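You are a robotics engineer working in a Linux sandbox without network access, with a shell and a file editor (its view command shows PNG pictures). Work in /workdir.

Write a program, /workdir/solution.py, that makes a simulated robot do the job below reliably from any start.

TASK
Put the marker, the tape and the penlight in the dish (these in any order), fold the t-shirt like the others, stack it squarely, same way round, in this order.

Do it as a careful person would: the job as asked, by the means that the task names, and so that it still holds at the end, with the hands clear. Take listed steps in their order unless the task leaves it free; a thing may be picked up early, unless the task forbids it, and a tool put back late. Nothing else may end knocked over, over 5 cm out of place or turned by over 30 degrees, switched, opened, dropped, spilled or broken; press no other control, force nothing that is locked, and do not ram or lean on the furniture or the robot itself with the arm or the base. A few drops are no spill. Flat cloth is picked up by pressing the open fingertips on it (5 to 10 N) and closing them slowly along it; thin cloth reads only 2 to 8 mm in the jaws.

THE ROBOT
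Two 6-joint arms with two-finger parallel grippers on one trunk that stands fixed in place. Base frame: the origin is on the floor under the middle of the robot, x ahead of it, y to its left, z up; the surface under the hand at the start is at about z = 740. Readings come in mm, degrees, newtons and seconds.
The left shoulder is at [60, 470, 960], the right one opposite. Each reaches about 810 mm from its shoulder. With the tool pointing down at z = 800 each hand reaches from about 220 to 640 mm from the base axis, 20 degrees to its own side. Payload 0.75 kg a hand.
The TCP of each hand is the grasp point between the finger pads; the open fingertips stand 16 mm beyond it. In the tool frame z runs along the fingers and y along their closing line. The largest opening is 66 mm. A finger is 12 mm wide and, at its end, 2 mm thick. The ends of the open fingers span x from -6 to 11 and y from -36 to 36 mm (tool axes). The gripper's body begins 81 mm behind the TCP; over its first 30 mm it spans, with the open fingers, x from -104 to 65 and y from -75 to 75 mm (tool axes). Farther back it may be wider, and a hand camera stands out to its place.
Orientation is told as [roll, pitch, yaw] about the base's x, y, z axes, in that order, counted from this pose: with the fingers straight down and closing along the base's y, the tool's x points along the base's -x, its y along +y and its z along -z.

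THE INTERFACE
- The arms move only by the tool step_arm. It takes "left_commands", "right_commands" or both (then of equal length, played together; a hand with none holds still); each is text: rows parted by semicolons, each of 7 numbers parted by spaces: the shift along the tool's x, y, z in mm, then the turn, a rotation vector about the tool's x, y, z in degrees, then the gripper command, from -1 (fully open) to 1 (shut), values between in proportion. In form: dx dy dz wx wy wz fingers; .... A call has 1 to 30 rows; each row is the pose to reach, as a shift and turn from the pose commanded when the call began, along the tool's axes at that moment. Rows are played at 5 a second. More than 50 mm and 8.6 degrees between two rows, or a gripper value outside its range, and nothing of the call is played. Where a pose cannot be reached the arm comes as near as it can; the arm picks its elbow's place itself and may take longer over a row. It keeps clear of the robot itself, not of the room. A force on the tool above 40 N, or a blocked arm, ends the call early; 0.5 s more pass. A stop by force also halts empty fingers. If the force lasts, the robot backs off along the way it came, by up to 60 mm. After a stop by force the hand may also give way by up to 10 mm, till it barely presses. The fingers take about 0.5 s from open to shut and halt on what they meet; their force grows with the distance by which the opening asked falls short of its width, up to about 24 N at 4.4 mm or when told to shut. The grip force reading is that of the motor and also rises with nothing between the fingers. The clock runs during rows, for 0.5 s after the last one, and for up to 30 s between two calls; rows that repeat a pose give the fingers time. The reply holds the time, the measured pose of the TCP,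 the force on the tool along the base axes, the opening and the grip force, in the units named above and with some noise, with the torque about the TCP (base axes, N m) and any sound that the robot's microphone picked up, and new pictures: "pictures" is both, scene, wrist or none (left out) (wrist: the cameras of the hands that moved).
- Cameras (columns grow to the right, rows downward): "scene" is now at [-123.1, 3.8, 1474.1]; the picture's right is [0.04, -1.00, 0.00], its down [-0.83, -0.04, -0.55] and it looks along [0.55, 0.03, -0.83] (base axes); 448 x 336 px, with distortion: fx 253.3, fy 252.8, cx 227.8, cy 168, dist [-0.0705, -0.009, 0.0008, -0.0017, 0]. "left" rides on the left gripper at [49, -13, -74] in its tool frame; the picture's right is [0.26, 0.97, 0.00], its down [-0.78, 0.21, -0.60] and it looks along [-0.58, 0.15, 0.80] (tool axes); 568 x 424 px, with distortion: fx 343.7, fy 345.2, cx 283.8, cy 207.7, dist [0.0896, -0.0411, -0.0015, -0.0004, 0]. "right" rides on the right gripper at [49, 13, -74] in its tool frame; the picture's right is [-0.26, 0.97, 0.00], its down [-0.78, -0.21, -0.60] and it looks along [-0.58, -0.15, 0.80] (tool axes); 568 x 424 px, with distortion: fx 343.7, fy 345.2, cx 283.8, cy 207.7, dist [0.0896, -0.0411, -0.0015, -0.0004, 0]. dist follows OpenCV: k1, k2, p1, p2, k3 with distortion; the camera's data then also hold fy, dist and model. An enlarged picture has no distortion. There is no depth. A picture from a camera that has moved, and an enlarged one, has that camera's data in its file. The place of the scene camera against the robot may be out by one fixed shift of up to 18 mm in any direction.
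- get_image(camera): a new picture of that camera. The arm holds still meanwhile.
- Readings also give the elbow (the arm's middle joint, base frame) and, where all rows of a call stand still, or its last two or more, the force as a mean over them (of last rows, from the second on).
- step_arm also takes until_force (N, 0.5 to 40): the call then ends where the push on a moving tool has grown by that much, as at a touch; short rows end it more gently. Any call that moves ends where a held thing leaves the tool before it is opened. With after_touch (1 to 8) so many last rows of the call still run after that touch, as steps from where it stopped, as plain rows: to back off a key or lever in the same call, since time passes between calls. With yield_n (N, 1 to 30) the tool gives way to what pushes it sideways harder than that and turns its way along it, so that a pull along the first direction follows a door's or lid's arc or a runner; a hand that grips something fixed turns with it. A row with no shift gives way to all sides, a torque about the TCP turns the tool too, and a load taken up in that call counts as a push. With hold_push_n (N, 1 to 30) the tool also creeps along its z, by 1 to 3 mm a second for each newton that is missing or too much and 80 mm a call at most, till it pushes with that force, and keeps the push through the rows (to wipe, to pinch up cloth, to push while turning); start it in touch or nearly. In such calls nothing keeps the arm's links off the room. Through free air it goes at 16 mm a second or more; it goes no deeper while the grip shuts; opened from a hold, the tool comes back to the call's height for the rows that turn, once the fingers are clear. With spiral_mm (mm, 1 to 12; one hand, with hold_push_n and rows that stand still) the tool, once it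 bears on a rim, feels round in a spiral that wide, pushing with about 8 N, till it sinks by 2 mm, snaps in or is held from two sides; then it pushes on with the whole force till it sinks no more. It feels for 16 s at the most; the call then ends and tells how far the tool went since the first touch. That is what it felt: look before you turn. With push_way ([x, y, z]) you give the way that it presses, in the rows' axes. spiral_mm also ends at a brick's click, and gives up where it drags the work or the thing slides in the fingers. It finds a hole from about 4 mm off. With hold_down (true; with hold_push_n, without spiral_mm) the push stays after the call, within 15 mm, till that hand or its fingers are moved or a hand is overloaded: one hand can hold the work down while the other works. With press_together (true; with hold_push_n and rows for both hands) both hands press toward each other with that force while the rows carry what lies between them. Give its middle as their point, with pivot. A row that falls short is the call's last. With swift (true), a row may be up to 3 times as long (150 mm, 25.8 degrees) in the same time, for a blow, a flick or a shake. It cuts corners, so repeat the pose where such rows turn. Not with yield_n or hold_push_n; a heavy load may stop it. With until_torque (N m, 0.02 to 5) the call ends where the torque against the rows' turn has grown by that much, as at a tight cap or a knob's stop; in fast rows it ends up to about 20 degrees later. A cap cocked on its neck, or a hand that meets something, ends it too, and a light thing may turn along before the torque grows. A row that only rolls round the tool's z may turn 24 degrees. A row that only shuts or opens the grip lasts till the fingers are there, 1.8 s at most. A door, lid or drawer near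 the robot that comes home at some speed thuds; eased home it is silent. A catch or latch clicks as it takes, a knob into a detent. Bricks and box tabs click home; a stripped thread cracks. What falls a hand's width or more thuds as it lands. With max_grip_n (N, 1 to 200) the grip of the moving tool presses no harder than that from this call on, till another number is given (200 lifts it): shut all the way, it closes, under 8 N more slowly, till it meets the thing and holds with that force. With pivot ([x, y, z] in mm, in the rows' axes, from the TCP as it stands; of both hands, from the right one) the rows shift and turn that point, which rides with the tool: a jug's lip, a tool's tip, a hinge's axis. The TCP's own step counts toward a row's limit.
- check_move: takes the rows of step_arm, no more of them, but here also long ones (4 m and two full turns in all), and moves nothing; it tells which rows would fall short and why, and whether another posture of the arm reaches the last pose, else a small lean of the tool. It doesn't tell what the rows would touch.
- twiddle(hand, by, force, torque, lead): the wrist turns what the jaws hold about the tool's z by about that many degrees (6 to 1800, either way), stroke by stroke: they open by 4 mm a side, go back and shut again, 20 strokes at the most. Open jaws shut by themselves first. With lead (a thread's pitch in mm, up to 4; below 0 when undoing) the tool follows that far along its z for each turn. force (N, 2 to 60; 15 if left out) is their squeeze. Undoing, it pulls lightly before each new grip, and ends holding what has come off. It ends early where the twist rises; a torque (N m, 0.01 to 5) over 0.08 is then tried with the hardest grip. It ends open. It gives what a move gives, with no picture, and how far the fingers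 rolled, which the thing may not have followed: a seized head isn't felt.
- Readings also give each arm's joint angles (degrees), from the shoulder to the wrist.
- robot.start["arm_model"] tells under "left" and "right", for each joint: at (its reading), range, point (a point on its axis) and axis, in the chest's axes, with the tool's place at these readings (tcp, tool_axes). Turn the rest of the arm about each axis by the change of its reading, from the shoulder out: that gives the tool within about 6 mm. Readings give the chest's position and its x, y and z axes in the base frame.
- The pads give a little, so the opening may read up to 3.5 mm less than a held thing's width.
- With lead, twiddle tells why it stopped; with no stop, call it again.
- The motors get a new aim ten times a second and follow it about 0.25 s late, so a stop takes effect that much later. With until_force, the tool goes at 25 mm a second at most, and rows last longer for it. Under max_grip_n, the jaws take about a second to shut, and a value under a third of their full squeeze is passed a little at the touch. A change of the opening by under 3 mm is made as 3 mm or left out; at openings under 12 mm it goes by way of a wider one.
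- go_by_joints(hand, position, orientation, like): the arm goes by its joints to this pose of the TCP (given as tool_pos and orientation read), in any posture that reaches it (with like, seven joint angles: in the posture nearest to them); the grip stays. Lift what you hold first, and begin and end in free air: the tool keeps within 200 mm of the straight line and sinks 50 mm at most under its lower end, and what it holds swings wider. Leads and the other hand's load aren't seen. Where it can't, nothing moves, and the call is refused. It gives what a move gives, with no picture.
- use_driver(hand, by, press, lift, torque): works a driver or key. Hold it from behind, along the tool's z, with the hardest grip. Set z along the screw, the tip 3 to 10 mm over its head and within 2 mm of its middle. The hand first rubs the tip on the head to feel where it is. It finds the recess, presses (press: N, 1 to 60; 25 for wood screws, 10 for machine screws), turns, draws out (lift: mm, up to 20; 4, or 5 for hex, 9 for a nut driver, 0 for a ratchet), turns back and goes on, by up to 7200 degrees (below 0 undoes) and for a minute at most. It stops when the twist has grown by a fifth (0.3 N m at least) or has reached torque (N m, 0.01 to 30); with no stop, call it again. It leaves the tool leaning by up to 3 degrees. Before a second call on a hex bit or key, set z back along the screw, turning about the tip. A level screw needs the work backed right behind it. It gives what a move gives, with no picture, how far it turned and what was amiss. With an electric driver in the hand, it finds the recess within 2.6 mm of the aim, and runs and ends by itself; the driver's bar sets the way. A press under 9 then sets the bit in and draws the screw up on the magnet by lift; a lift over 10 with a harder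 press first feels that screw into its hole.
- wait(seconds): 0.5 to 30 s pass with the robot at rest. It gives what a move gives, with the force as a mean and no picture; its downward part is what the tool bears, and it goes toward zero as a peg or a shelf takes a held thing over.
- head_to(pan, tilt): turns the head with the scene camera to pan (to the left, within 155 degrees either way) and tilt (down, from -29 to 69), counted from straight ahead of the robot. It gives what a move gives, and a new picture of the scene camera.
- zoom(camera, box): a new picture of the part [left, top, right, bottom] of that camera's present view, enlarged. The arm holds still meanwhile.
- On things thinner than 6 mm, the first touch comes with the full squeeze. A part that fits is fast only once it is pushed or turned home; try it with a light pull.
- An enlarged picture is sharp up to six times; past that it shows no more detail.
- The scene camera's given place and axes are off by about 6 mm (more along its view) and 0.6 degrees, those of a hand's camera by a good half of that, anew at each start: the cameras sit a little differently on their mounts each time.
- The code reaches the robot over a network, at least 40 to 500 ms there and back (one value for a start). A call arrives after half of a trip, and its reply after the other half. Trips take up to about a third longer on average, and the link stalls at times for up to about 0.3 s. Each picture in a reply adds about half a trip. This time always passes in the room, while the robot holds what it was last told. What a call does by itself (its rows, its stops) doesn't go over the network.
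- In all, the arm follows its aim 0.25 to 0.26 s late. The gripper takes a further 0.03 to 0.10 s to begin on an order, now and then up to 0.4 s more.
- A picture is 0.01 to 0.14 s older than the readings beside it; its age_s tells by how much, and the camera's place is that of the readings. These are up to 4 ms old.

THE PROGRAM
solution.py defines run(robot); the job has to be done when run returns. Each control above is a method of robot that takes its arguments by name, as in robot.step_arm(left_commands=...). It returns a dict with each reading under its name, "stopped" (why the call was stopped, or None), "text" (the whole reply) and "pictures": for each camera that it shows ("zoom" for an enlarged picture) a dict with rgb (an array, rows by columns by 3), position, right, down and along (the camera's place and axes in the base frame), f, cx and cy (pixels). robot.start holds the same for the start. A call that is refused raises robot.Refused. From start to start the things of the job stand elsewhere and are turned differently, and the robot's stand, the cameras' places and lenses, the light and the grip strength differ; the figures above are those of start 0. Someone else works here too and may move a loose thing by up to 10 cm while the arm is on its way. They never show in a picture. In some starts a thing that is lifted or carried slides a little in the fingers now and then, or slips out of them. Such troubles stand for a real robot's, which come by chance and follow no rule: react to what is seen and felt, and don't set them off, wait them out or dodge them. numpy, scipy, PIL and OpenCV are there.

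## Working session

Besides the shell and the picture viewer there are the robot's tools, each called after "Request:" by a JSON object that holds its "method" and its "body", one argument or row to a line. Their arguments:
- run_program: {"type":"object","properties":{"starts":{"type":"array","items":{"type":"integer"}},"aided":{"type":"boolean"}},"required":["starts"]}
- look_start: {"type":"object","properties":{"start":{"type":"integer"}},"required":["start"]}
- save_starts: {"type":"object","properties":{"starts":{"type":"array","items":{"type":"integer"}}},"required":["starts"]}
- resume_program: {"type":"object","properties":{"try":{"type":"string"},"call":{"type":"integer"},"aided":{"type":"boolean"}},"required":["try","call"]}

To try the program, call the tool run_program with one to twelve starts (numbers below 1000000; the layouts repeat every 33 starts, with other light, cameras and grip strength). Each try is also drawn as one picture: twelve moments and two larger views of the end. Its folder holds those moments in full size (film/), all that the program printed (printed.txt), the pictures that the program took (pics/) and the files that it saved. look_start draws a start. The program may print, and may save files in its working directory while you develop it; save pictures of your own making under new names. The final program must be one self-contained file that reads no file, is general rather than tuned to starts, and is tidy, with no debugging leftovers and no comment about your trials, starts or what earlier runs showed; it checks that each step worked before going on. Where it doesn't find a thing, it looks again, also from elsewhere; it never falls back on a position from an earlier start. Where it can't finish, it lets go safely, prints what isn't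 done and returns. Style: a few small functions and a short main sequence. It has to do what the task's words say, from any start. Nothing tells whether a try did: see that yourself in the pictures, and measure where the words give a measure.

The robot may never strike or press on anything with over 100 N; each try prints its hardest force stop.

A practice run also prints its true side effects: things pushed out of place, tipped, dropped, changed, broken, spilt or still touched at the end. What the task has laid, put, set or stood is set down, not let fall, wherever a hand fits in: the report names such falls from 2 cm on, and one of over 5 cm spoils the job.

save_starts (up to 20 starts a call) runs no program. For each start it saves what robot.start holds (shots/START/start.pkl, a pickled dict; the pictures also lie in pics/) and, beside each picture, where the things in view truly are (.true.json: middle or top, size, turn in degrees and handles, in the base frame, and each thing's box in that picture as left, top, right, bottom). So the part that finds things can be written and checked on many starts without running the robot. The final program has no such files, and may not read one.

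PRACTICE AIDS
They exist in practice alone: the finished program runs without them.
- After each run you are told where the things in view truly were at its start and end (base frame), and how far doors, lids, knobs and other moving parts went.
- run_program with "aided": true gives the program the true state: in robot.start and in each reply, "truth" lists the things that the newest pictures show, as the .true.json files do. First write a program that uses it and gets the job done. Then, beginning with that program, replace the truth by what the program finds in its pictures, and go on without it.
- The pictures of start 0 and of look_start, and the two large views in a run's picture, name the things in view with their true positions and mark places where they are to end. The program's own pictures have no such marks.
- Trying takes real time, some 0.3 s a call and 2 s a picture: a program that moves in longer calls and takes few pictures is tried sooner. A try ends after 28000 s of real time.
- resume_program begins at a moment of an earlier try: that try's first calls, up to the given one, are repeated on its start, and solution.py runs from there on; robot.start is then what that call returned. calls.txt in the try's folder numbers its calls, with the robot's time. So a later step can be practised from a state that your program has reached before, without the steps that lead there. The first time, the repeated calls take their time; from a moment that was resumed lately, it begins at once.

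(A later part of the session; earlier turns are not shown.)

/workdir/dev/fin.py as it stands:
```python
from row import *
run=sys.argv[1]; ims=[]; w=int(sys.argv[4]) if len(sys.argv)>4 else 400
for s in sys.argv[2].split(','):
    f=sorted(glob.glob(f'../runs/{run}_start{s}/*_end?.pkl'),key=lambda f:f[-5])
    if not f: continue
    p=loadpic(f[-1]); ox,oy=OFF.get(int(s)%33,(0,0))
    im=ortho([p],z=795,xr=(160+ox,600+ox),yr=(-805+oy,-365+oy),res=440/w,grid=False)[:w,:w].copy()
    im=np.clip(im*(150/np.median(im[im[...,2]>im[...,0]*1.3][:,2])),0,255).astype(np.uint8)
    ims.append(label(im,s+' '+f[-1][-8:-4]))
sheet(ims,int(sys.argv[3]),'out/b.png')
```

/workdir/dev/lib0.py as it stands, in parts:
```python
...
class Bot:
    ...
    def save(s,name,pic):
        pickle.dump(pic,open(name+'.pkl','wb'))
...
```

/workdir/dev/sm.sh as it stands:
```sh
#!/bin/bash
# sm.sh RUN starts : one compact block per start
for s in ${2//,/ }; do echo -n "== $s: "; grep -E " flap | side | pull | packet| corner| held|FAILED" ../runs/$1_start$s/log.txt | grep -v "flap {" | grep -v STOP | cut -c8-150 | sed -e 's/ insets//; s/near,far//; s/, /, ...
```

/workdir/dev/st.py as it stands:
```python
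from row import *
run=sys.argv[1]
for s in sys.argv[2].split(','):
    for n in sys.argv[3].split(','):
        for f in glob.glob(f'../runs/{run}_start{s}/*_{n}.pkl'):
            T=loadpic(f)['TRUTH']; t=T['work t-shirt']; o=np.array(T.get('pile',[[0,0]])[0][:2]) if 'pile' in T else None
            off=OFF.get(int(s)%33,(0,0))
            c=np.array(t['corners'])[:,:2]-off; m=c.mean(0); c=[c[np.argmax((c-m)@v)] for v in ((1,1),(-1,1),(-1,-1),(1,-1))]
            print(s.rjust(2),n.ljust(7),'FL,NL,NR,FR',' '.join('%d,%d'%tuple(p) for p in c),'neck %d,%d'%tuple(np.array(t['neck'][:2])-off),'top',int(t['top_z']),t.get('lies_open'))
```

```bash
cd /workdir/dev; cp -r src src_030; S=34,1073,1007,1046,1003,1010,1061,1030,1004,1002,1008,1022; ./sm.sh 030 $S; python3 st.py 030 $S end1,end2,end3; python3 fin.py 030 $S 4 380; for s in ${S//,/ }; do echo -n "$s: "; grep -E "\] dish |stays|lifted False|STOP.*force" ../runs/030_start$s/log.txt | cut -c8-90 | sed 's/  */ /g; s/stays//' | tr '\n' '|'; echo; done | cut -c1-420
```

```text
== 34:  fr 139 -1.8| fl 109 -8.3| packet [101,100,97,-132,-138,-141] 233| corner [-8 357] 0|
   R [11,10,5,11,27] [-8 -9]| L [6,3,-6,-11,-24] [10 -7]| pull 314 28 -24 26 6| pull 60 12 6 18 8| held 5.0| held 3.6|
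   R [-1,-3,22,-9,-4] [3 -2]| L [15,16,17,14,4] [-3 -14]|
== 1073:  fr 139 1.9| fl 109 -2.6| packet [121,114,113,-141,-142,-141] 249| corner [1 387] 9|
   R [29,11,5,7,16] [-5 12]| L [-3,-7,-11,-10,-9] [-1 -8]| pull 317 17 -9 13 3| pull 60 33 -5 29 10| held 7.6| held 3.8|
   R [2,0,-2,-1,6] [-1 -8]| L [-5,-6,-6,-6,-6] [-2 -9]|
== 1007:  fr 139 3.8| fr 139 0.3| fl 109 -0.8| packet [113,111,109,-141,-144,-148] 248| corner [-6 382] 2|
   R [29,16,9,10,18] [-5 -1]| L [-18,-15,-17,-21,-29] [4 -7]| pull 319 21 -29 25 3| pull 60 34 -18 30 8| held 6.3| held 2.7|
   R [4,5,-1,-6,-2] [4 -8]| L [-6,-5,-5,-6,-8] [-6 -9]|
== 1046:  fr 139 1.3| fl 109 0.6| packet [117,116,111,-143,-140,-136] 249| corner [-1 382] 7|
   R [47,25,4,3,14] [-14 20]| L [-6,-5,-4,-5,-6] [-9 2]| pull 60 55 -6 50 18| held 3.3|
   R [3,1,-2,3,11] [-11 3]| L [-7,-3,-3,0,-1] [-9 -4]|
== 1003:  fr 139 3.9| fr 139 -0.5| fl 109 -1.1| packet [116,117,116,-141,-142,-144] 251| corner [-4 384] 4|
   R [11,10,7,10,25] [-5 -1]| L [-7,-9,-8,-11,-10] [-7 2]| pull 321 28 -10 24 3| pull 60 12 -7 18 8| held 6.4| held 4.4|
   R [1,-2,-1,-5,3] [0 -0]| L [1,2,2,-7,-8] [-11 -7]|
== 1010:  fr 139 3.3| fr 139 -0.6| fl 109 -12.0| packet [103,98,99,-137,-138,-141] 233| corner [-2 364] 6|
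   R [30,15,6,5,13] [-16 15]| L [-1,4,5,-2,-2] [-8 3]| pull 60 36 -1 32 13| held 3.6|
   R [2,1,-1,4,11] [-15 -0]| L [9,13,11,6,1] [-5 -6]|
== 1061:  fr 139 12.7| fr 139 -1.0| fl 109 2.2| packet [117,116,112,-143,-139,-138] 248| corner [5 386] 13|
   R [32,18,12,12,24] [-6 13]| L [-16,-17,-17,-9,-12] [-3 -5]| pull 318 26 -12 22 4| pull 60 33 -16 29 11| held 7.2| held 3.8|
   R [0,1,0,0,5] [-0 -6]| L [-11,-6,-8,2,-3] [-5 -8]|
== 1030:  fr 139 2.8| fl 109 -0.5| packet [115,115,116,-143,-140,-140] 248| corner [-5 383] 3|
   R [42,26,9,10,24] [-12 17]| L [-13,-15,-14,-12,-18] [-8 -2]| pull 316 25 -18 22 10| pull 60 49 -13 45 15| held 8.0| held 3.6|
   R [4,1,-2,-1,5] [-2 2]| L [-14,-6,-7,-6,-2] [-11 -6]|
== 1004:  fr 139 9.0| fr 139 -0.2| fl 109 0.1| packet [115,112,109,-140,-144,-146] 249| corner [11 384] 19|
   R [30,12,7,11,12] [9 5]| L [-21,-22,-21,-17,-16] [-8 3]| pull 60 34 -22 30 8| held 4.9|
   R [3,-2,12,5,13] [10 -11]| L [-6,-6,-9,-13,-13] [0 -10]|
== 1002:  fr 139 8.4| fr 139 -1.2| fl 109 -2.1| packet [109,114,112,-143,-141,-138] 246| corner [8 386] 16|
   R [10,12,3,12,45] [5 11]| L [-4,-3,-6,-6,-5] [-1 -4]| pull 321 51 -5 47 -7| pull 60 12 -4 18 9| held 3.8| held 8.0|
   R [-2,-6,-3,-4,3] [-2 -1]| L [12,13,10,12,14] [-9 6]|
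== 1008:  fr 139 11.0| fr 139 -0.4| fl 109 4.4| fl 109 1.2| packet [120,119,117,-138,-134,-134] 246| corner [11 389] 19|
   R [26,12,4,8,13] [6 4]| L [-19,-16,-15,-10,-11] [-1 3]| pull 60 30 -20 26 8| held 4.5|
   R [2,1,2,4,13] [6 -11]| L [-14,-9,-8,-8,-7] [1 -7]|
== 1022:  fr 139 4.7| fr 139 -0.7| fl 109 -4.1| packet [110,112,113,-139,-143,-146] 247| corner [-16 373] -8|
   R [14,9,1,10,21] [-1 -11]| L [-8,-7,-6,-6,-8] [1 -7]| pull 320 23 -8 19 -1| pull 60 15 -8 18 8| held 5.9| held 3.6|
   R [13,6,5,0,-1] [0 -9]| L [-9,-5,-10,-11,-10] [-5 -12]|
34 end1    FL,NL,NR,FR 545,-469 206,-456 213,-719 554,-728 neck 558,-609 top 817 0.28
1073 end1    FL,NL,NR,FR 547,-437 209,-452 209,-717 555,-719 neck 560,-580 top 818 0.29
1007 end1    FL,NL,NR,FR 547,-447 202,-438 212,-723 553,-718 neck 560,-588 top 817 0.3
1046 end1    FL,NL,NR,FR 539,-443 202,-449 199,-695 541,-712 neck 548,-590 top 823 0.29
1003 end1    FL,NL,NR,FR 543,-452 199,-449 214,-722 543,-730 neck 552,-596 top 817 0.29
1010 end1    FL,NL,NR,FR 546,-471 210,-450 198,-697 551,-713 neck 550,-594 top 818 0.27
1061 end1    FL,NL,NR,FR 545,-435 210,-450 210,-722 547,-720 neck 557,-581 top 826 0.29
1030 end1    FL,NL,NR,FR 530,-429 195,-454 202,-715 537,-715 neck 551,-587 top 819 0.29
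1004 end1    FL,NL,NR,FR 553,-445 213,-434 222,-705 561,-721 neck 565,-584 top 818 0.29
1002 end1    FL,NL,NR,FR 535,-461 198,-476 205,-712 546,-726 neck 547,-603 top 821 0.27
1008 end1    FL,NL,NR,FR 546,-437 209,-445 220,-707 550,-716 neck 561,-583 top 820 0.29
1022 end1    FL,NL,NR,FR 545,-448 200,-453 212,-718 558,-714 neck 561,-592 top 817 0.29
34: STOP 25.7 stopped in row 13 (right hand): the force on the tool changed by as much |  [4. 7.]|  [3. 7.]|dish [310. 388.] 0 -1 [ 0. 86.] [-1. 79.] [310.0, 387.0, 755.0]|  [7. 8.]|  [8. 9.]|  [10. 8.]|  [8. 9.]|  [8. 9.]|dish [307. 319.] 0 -1 [ 1. -79.] [ -0. -74.] [307.0, 319.0, 755.0]|
1073: STOP 23.2 stopped in row 14 (right hand): the force on the tool changed by as much |  [5. 5.]|  [4. 5.]|dish [306. 393.] 6 1 [ 0. 129.] [ 1. 125.] [307.0, 390.0, 755.0]|  [7. 7.]|  [6. 8.]|STOP 126.3 stopped in row 2 (left hand): the force on the tool changed by as much a|  [6. 8.]|  [9. 8.]|  [9. 8.]|dish [305. 281.] 6 1 [ -1. -125.] [ 0. -117.] [306.0, 280.0, 755.0]|
1007: STOP 27.4 stopped in row 13 (right hand): the force on the tool changed by as much |  [6. 7.]|  [6. 6.]|dish [306. 395.] 5 1 [ 0. 127.] [ 2. 125.] [306.0, 389.0, 755.0]|  [9. 9.]|  [7. 9.]|STOP 151.3 stopped in row 2 (left hand): the force on the tool changed by as much a|  [8. 9.]|  [9. 9.]|  [9. 9.]|dish [302. 291.] 6 1 [ -2. -125.] [ 0. -114.] [303.0, 287.0, 755.0]|
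1046: STOP 19.7 stopped in row 15 (right hand): the force on the tool changed by as much |  [7. 7.]|  [5. 7.]|dish [294. 385.] 2 4 [ 0. 60.] [-2. 50.] [290.0, 387.0, 755.0]|  [3. 9.]|  [2. 9.]|  [7. 8.]|STOP 200.5 stopped in row 4 (right hand): the force on the tool passed its limit at|  [9. 8.]|  [9. 8.]|dish [297. 345.] 1 4 [ 2. -50.] [ -1. -45.] [295.0, 347.0, 755.0]|
1003: STOP 20.1 stopped in row 13 (right hand): the force on the tool changed by as much |  [10. 7.]|  [10. 8.]|dish [349. 448.] 2 2 [ 0. 60.] [-1. 62.] [348.0, 441.0, 755.0]|  [10. 9.]|  [10. 10.]|STOP 106.4 stopped in row 2 (left hand): the force on the tool changed by as much a|  [10. 9.]|  [10. 9.]|  [10. 9.]|dish [346. 413.] 4 2 [ 1. -62.] [ 1. -47.] [345.0, 406.0, 755.0]|
1010: STOP 21.1 stopped in row 14 (right hand): the force on the tool changed by as much |  [5. 9.]|  [4. 9.]|dish [306. 335.] -19 -18 [ 0. 63.] [ 4. 50.] [307.0, 337.0, 755.0]|  [ 4. 10.]|  [ 4. 10.]|  [ 4. 10.]|STOP 186.2 stopped in row 4 (right hand): the force on the tool passed its limit at|  [ 4. 11.]|  [ 4. 11.]|dish [294. 285.] -18 -18 [ -4. -50.] [ -8. -48.] [294.0, 288.0, 755.0]|
1061: STOP 20.3 stopped in row 13 (right hand): the force on the tool changed by as much |  [7. 3.]|  [9. 3.]|dish [313. 391.] 10 6 [ 0. 125.] [ -4. 119.] [314.0, 392.0, 755.0]|  [8. 6.]|  [8. 6.]|  [6. 7.]|  [9. 6.]|  [9. 6.]|dish [317. 285.] 9 6 [ 4. -119.] [ 6. -111.] [318.0, 285.0, 755.0]|
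1030: STOP 27.5 stopped in row 13 (right hand): the force on the tool changed by as much |  [6. 7.]|  [5. 7.]|dish [296. 443.] 5 6 [ 0. 71.] [-5. 69.] [293.0, 438.0, 755.0]|  [6. 8.]|  [ 3. 10.]|STOP 151.8 stopped in row 2 (left hand): the force on the tool changed by as much a|  [6. 9.]|  [8. 9.]|  [ 8. 10.]|dish [300. 397.] 5 6 [ 5. -69.] [ 3. -58.] [298.0, 392.0, 755.0]|
1004: STOP 28.3 stopped in row 13 (right hand): the force on the tool changed by as much |  [11. 6.]|  [8. 6.]|dish [308. 435.] 3 6 [ 0. 96.] [-7. 85.] [309.0, 437.0, 755.0]|  [8. 8.]|  [8. 8.]|  [8. 8.]|  [9. 8.]|  [9. 9.]|dish [305. 351.] 3 6 [ 7. -85.] [ -1. -82.] [306.0, 353.0, 755.0]|
1002: STOP 28.5 stopped in row 14 (right hand): the force on the tool changed by as much |  [10. 8.]|  [9. 8.]|dish [337. 441.] -7 -3 [ 0. 76.] [-3. 73.] [333.0, 439.0, 755.0]|  [ 6. 10.]|  [ 7. 11.]|  [ 7. 11.]|STOP 240.0 stopped in row 2 (left hand): the force on the tool changed by as much a|  [ 8. 11.]|  [ 7. 12.]|dish [333. 382.] -7 -3 [ 3. -73.] [ -3. -66.] [331.0, 379.0, 755.0]|
1008: STOP 19.9 stopped in row 13 (right hand): the force on the tool changed by as much |  [8. 7.]|  [7. 7.]|dish [347. 430.] -6 -6 [ 0. 97.] [-0. 84.] [347.0, 435.0, 755.0]|  [7. 9.]|  [ 6. 10.]| lifted False 16.5| lifted False 18.6| lifted False 15.6| lifted False 0.0| lifted False 16.5|  [8. 9.]|  [ 8. 10.]|  [ 8. 10.]|dish [347. 348.] -7 -6 [ 0. -84.] [ -4. -79.] [347.0, 352.0, 755.0]|
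1022: STOP 22.2 stopped in row 13 (right hand): the force on the tool changed by as much |  [9. 9.]|  [9. 9.]|dish [351. 451.] 1 -4 [ 0. 84.] [ 4. 88.] [351.0, 441.0, 755.0]|  [ 9. 10.]|  [ 9. 10.]|  [10. 10.]|  [10. 10.]|  [10. 10.]|dish [345. 401.] 2 -4 [ -4. -88.] [ 1. -72.] [346.0, 391.0, 755.0]|
```

View /workdir/dev/out/b.png

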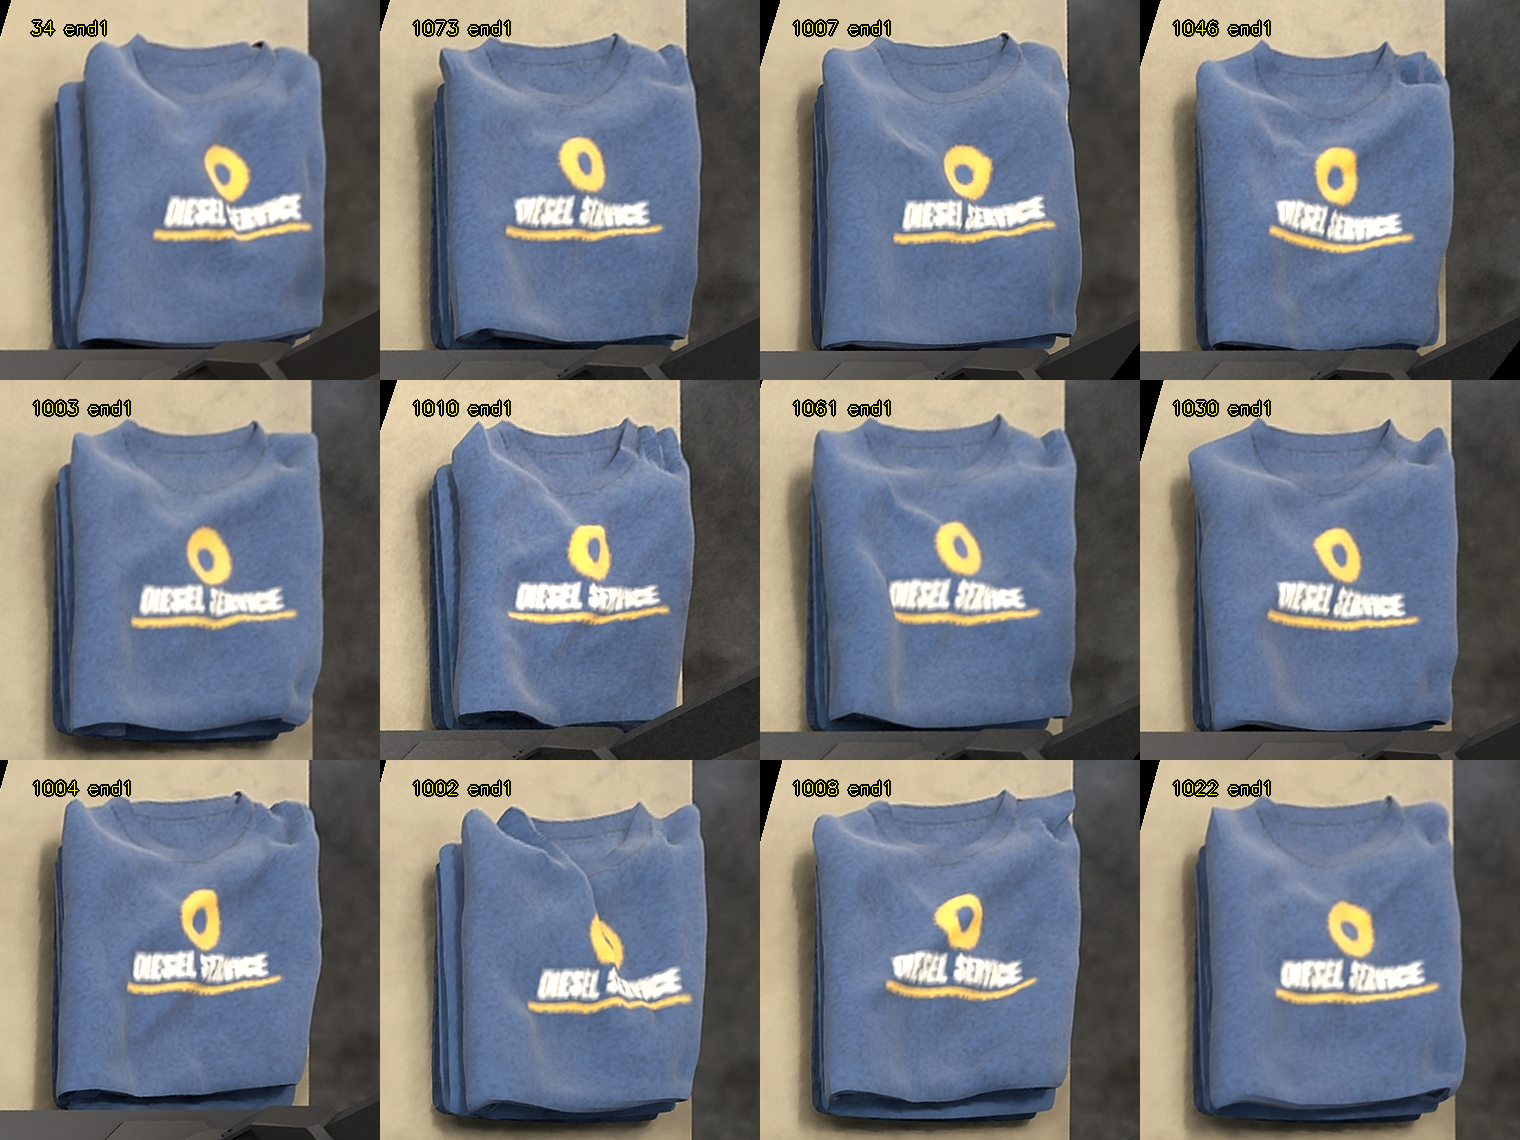

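```bash
cd /workdir/dev && cat wv.py; python3 wv.py 030 1002,34,1003,1022,1046,1030 1,2 4 380; grep -E " fold | corner| pinch| ppinch" ../runs/030_start1002/log.txt | tail -9 | cut -c1-140
```

```text
# wrist views as plan pictures with the detected outlines: wv.py RUN starts rounds cols
from row import *
import os,re
src=open('/workdir/solution.py').read(); cwd=os.getcwd(); os.chdir('/tmp/mock'); G={}; exec(src,G); os.chdir(cwd)
run=sys.argv[1]; ims=[]; w=int(sys.argv[5]) if len(sys.argv)>5 else 400
for s in sys.argv[2].split(','):
    d=f'../runs/{run}_start{s}/'; l=[l for l in open(d+'log.txt') if '] pile [' in l][0]
    v=[float(x) for x in re.findall(r'-?\d+\.?\d*',l[7:])]; pile=G['Pile'](G['Frame'](v[:2],v[2]),*v[3:6]); ox,oy=OFF.get(int(s)%33,(0,0))
    W={-1:sorted(glob.glob(d+'*wpile0.pkl')),1:sorted(glob.glob(d+'*wpile1.pkl'))}
    for r in map(int,sys.argv[3].split(',')):
        if r>=len(W[1])-1: ims.append(np.zeros((w,w,3),np.uint8)); continue
        r=r%(len(W[1])-1); out=np.zeros((w,w,3),np.uint8); res=440/w
        for side in (-1,1):
            b,c=loadpic(W[side][0]),loadpic(W[side][r+1]); under,over=G['outlines_on_pile'](b,c,pile,side)
            sh=under[0]-G['patches_on'](pile,b,G['tint'](b)<0.78,pile.top-8)[0]
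            im=ortho([c],z=pile.top+17,xr=(160+ox-sh[0],600+ox-sh[0]),yr=(-805+oy-sh[1],-365+oy-sh[1]),res=res,grid=False)[:w,:w].copy()
            im=np.clip(im*(130/np.median(im[im[...,2]>im[...,0]*1.3][:,2])),0,255).astype(np.uint8)
            for o,col in ((under,(255,0,0)),(over,(0,255,0))):
                cv2.polylines(im,[np.int32(np.c_[(-365+oy-o[:,1])/res,(600+ox-o[:,0])/res])],True,col,1)
            sl=slice(0,w//2) if side>0 else slice(w//2,w); out[:,sl]=im[:,sl]
        ims.append(label(out,f'{s} r{r}'))
sheet(ims,int(sys.argv[4]),'out/b.png')
[1441]  pinch {'left': 3.1} t 346.2
[1595]  fold 511 turned 2.0 neck [608.  10.] [597.0, 7.0, 742.0]
[1730]  pinch {'right': 7.7} t 383.3
[1833]  fold 259 turned 4.3 neck [ 618. -258.] [599.0, -240.0, 742.0]
[1873]  fold 243 turned 3.6 neck [ 618. -258.] [600.0, -258.0, 742.0]
[1942]  corner [  8. 386.] 16
[2069]  pinch {'right': 8.8} t 408.9
[2404]  ppinch [-0. -1.  3.] -1 [1.5, -4.6, 9.7] 5.2
[2551]  ppinch [ 0. -1.  3.] -1 [9.9, -5.5, 10.1] 9.1
```

View /workdir/dev/out/b.png

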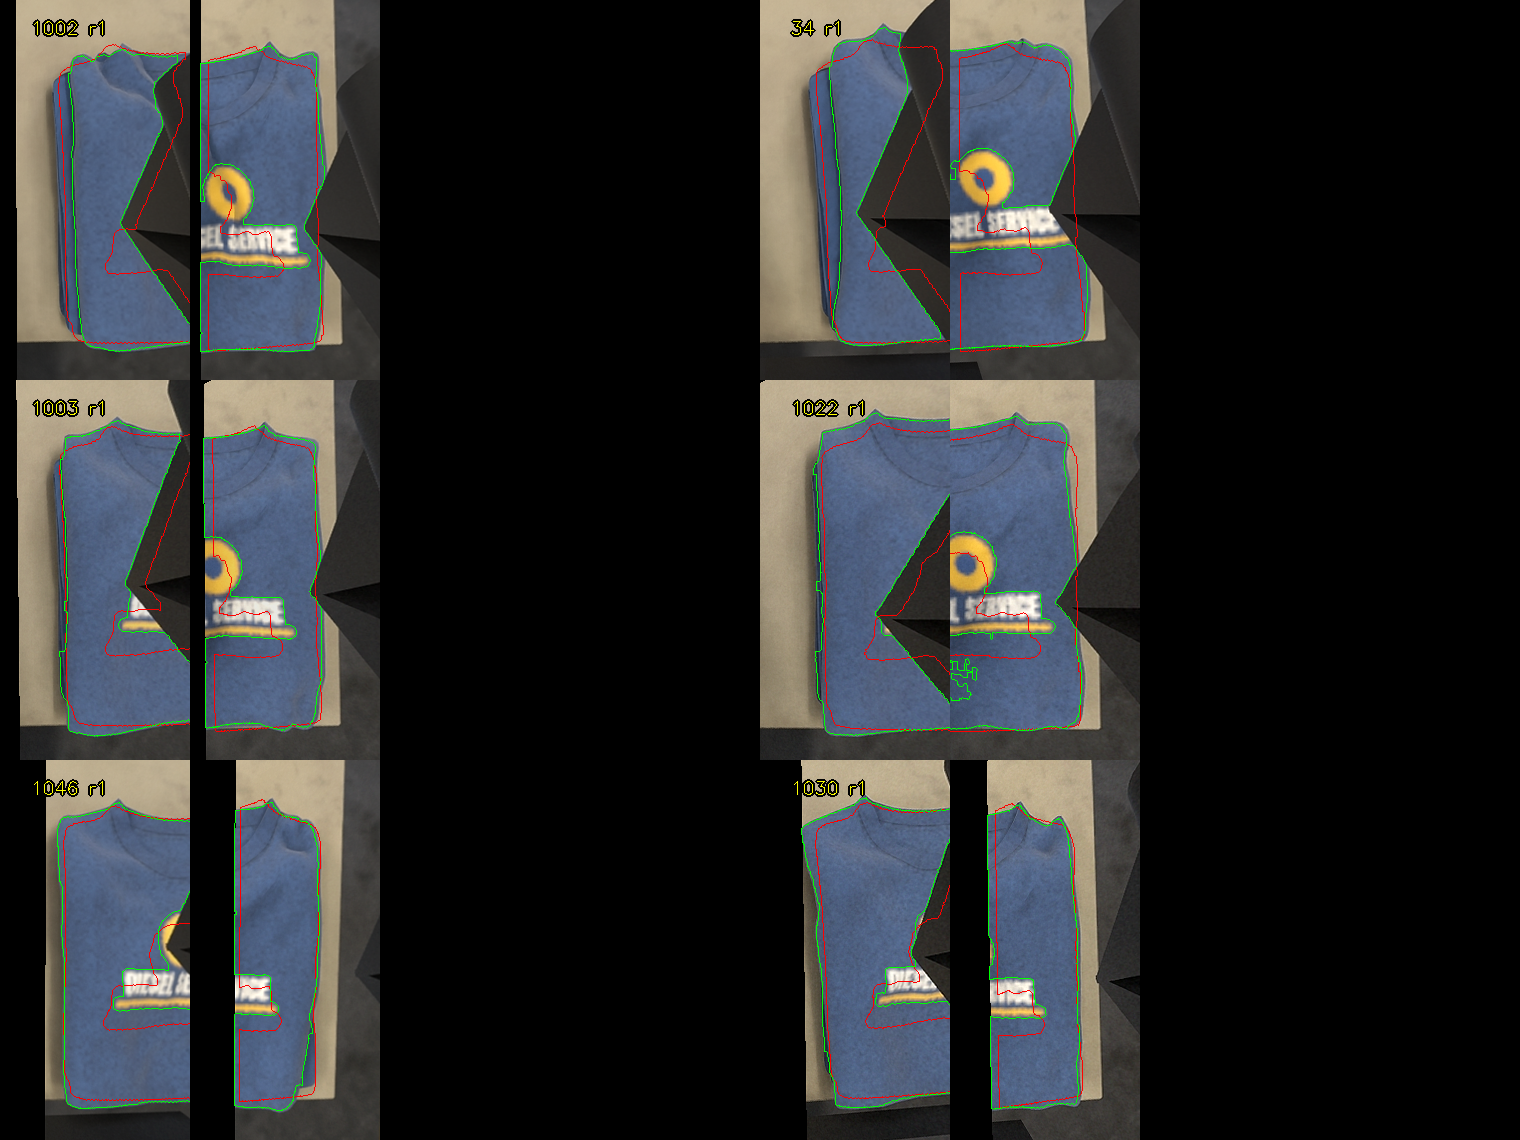

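```bash
cd /workdir/dev && python3 wv.py 030 1002,34,1003,1022,1046,1030,1073,1008 0 4 340; cp out/b.png out/c.png; python3 row.py 030 1002,34,1003,1022 dragged 4 340; python3 -c "
from PIL import Image
import numpy as np
Image.fromarray(np.vstack([np.array(Image.open('out/c.png')),np.array(Image.open('out/b.png'))])).save('out/b.png')"
```

```text
(no output)
```

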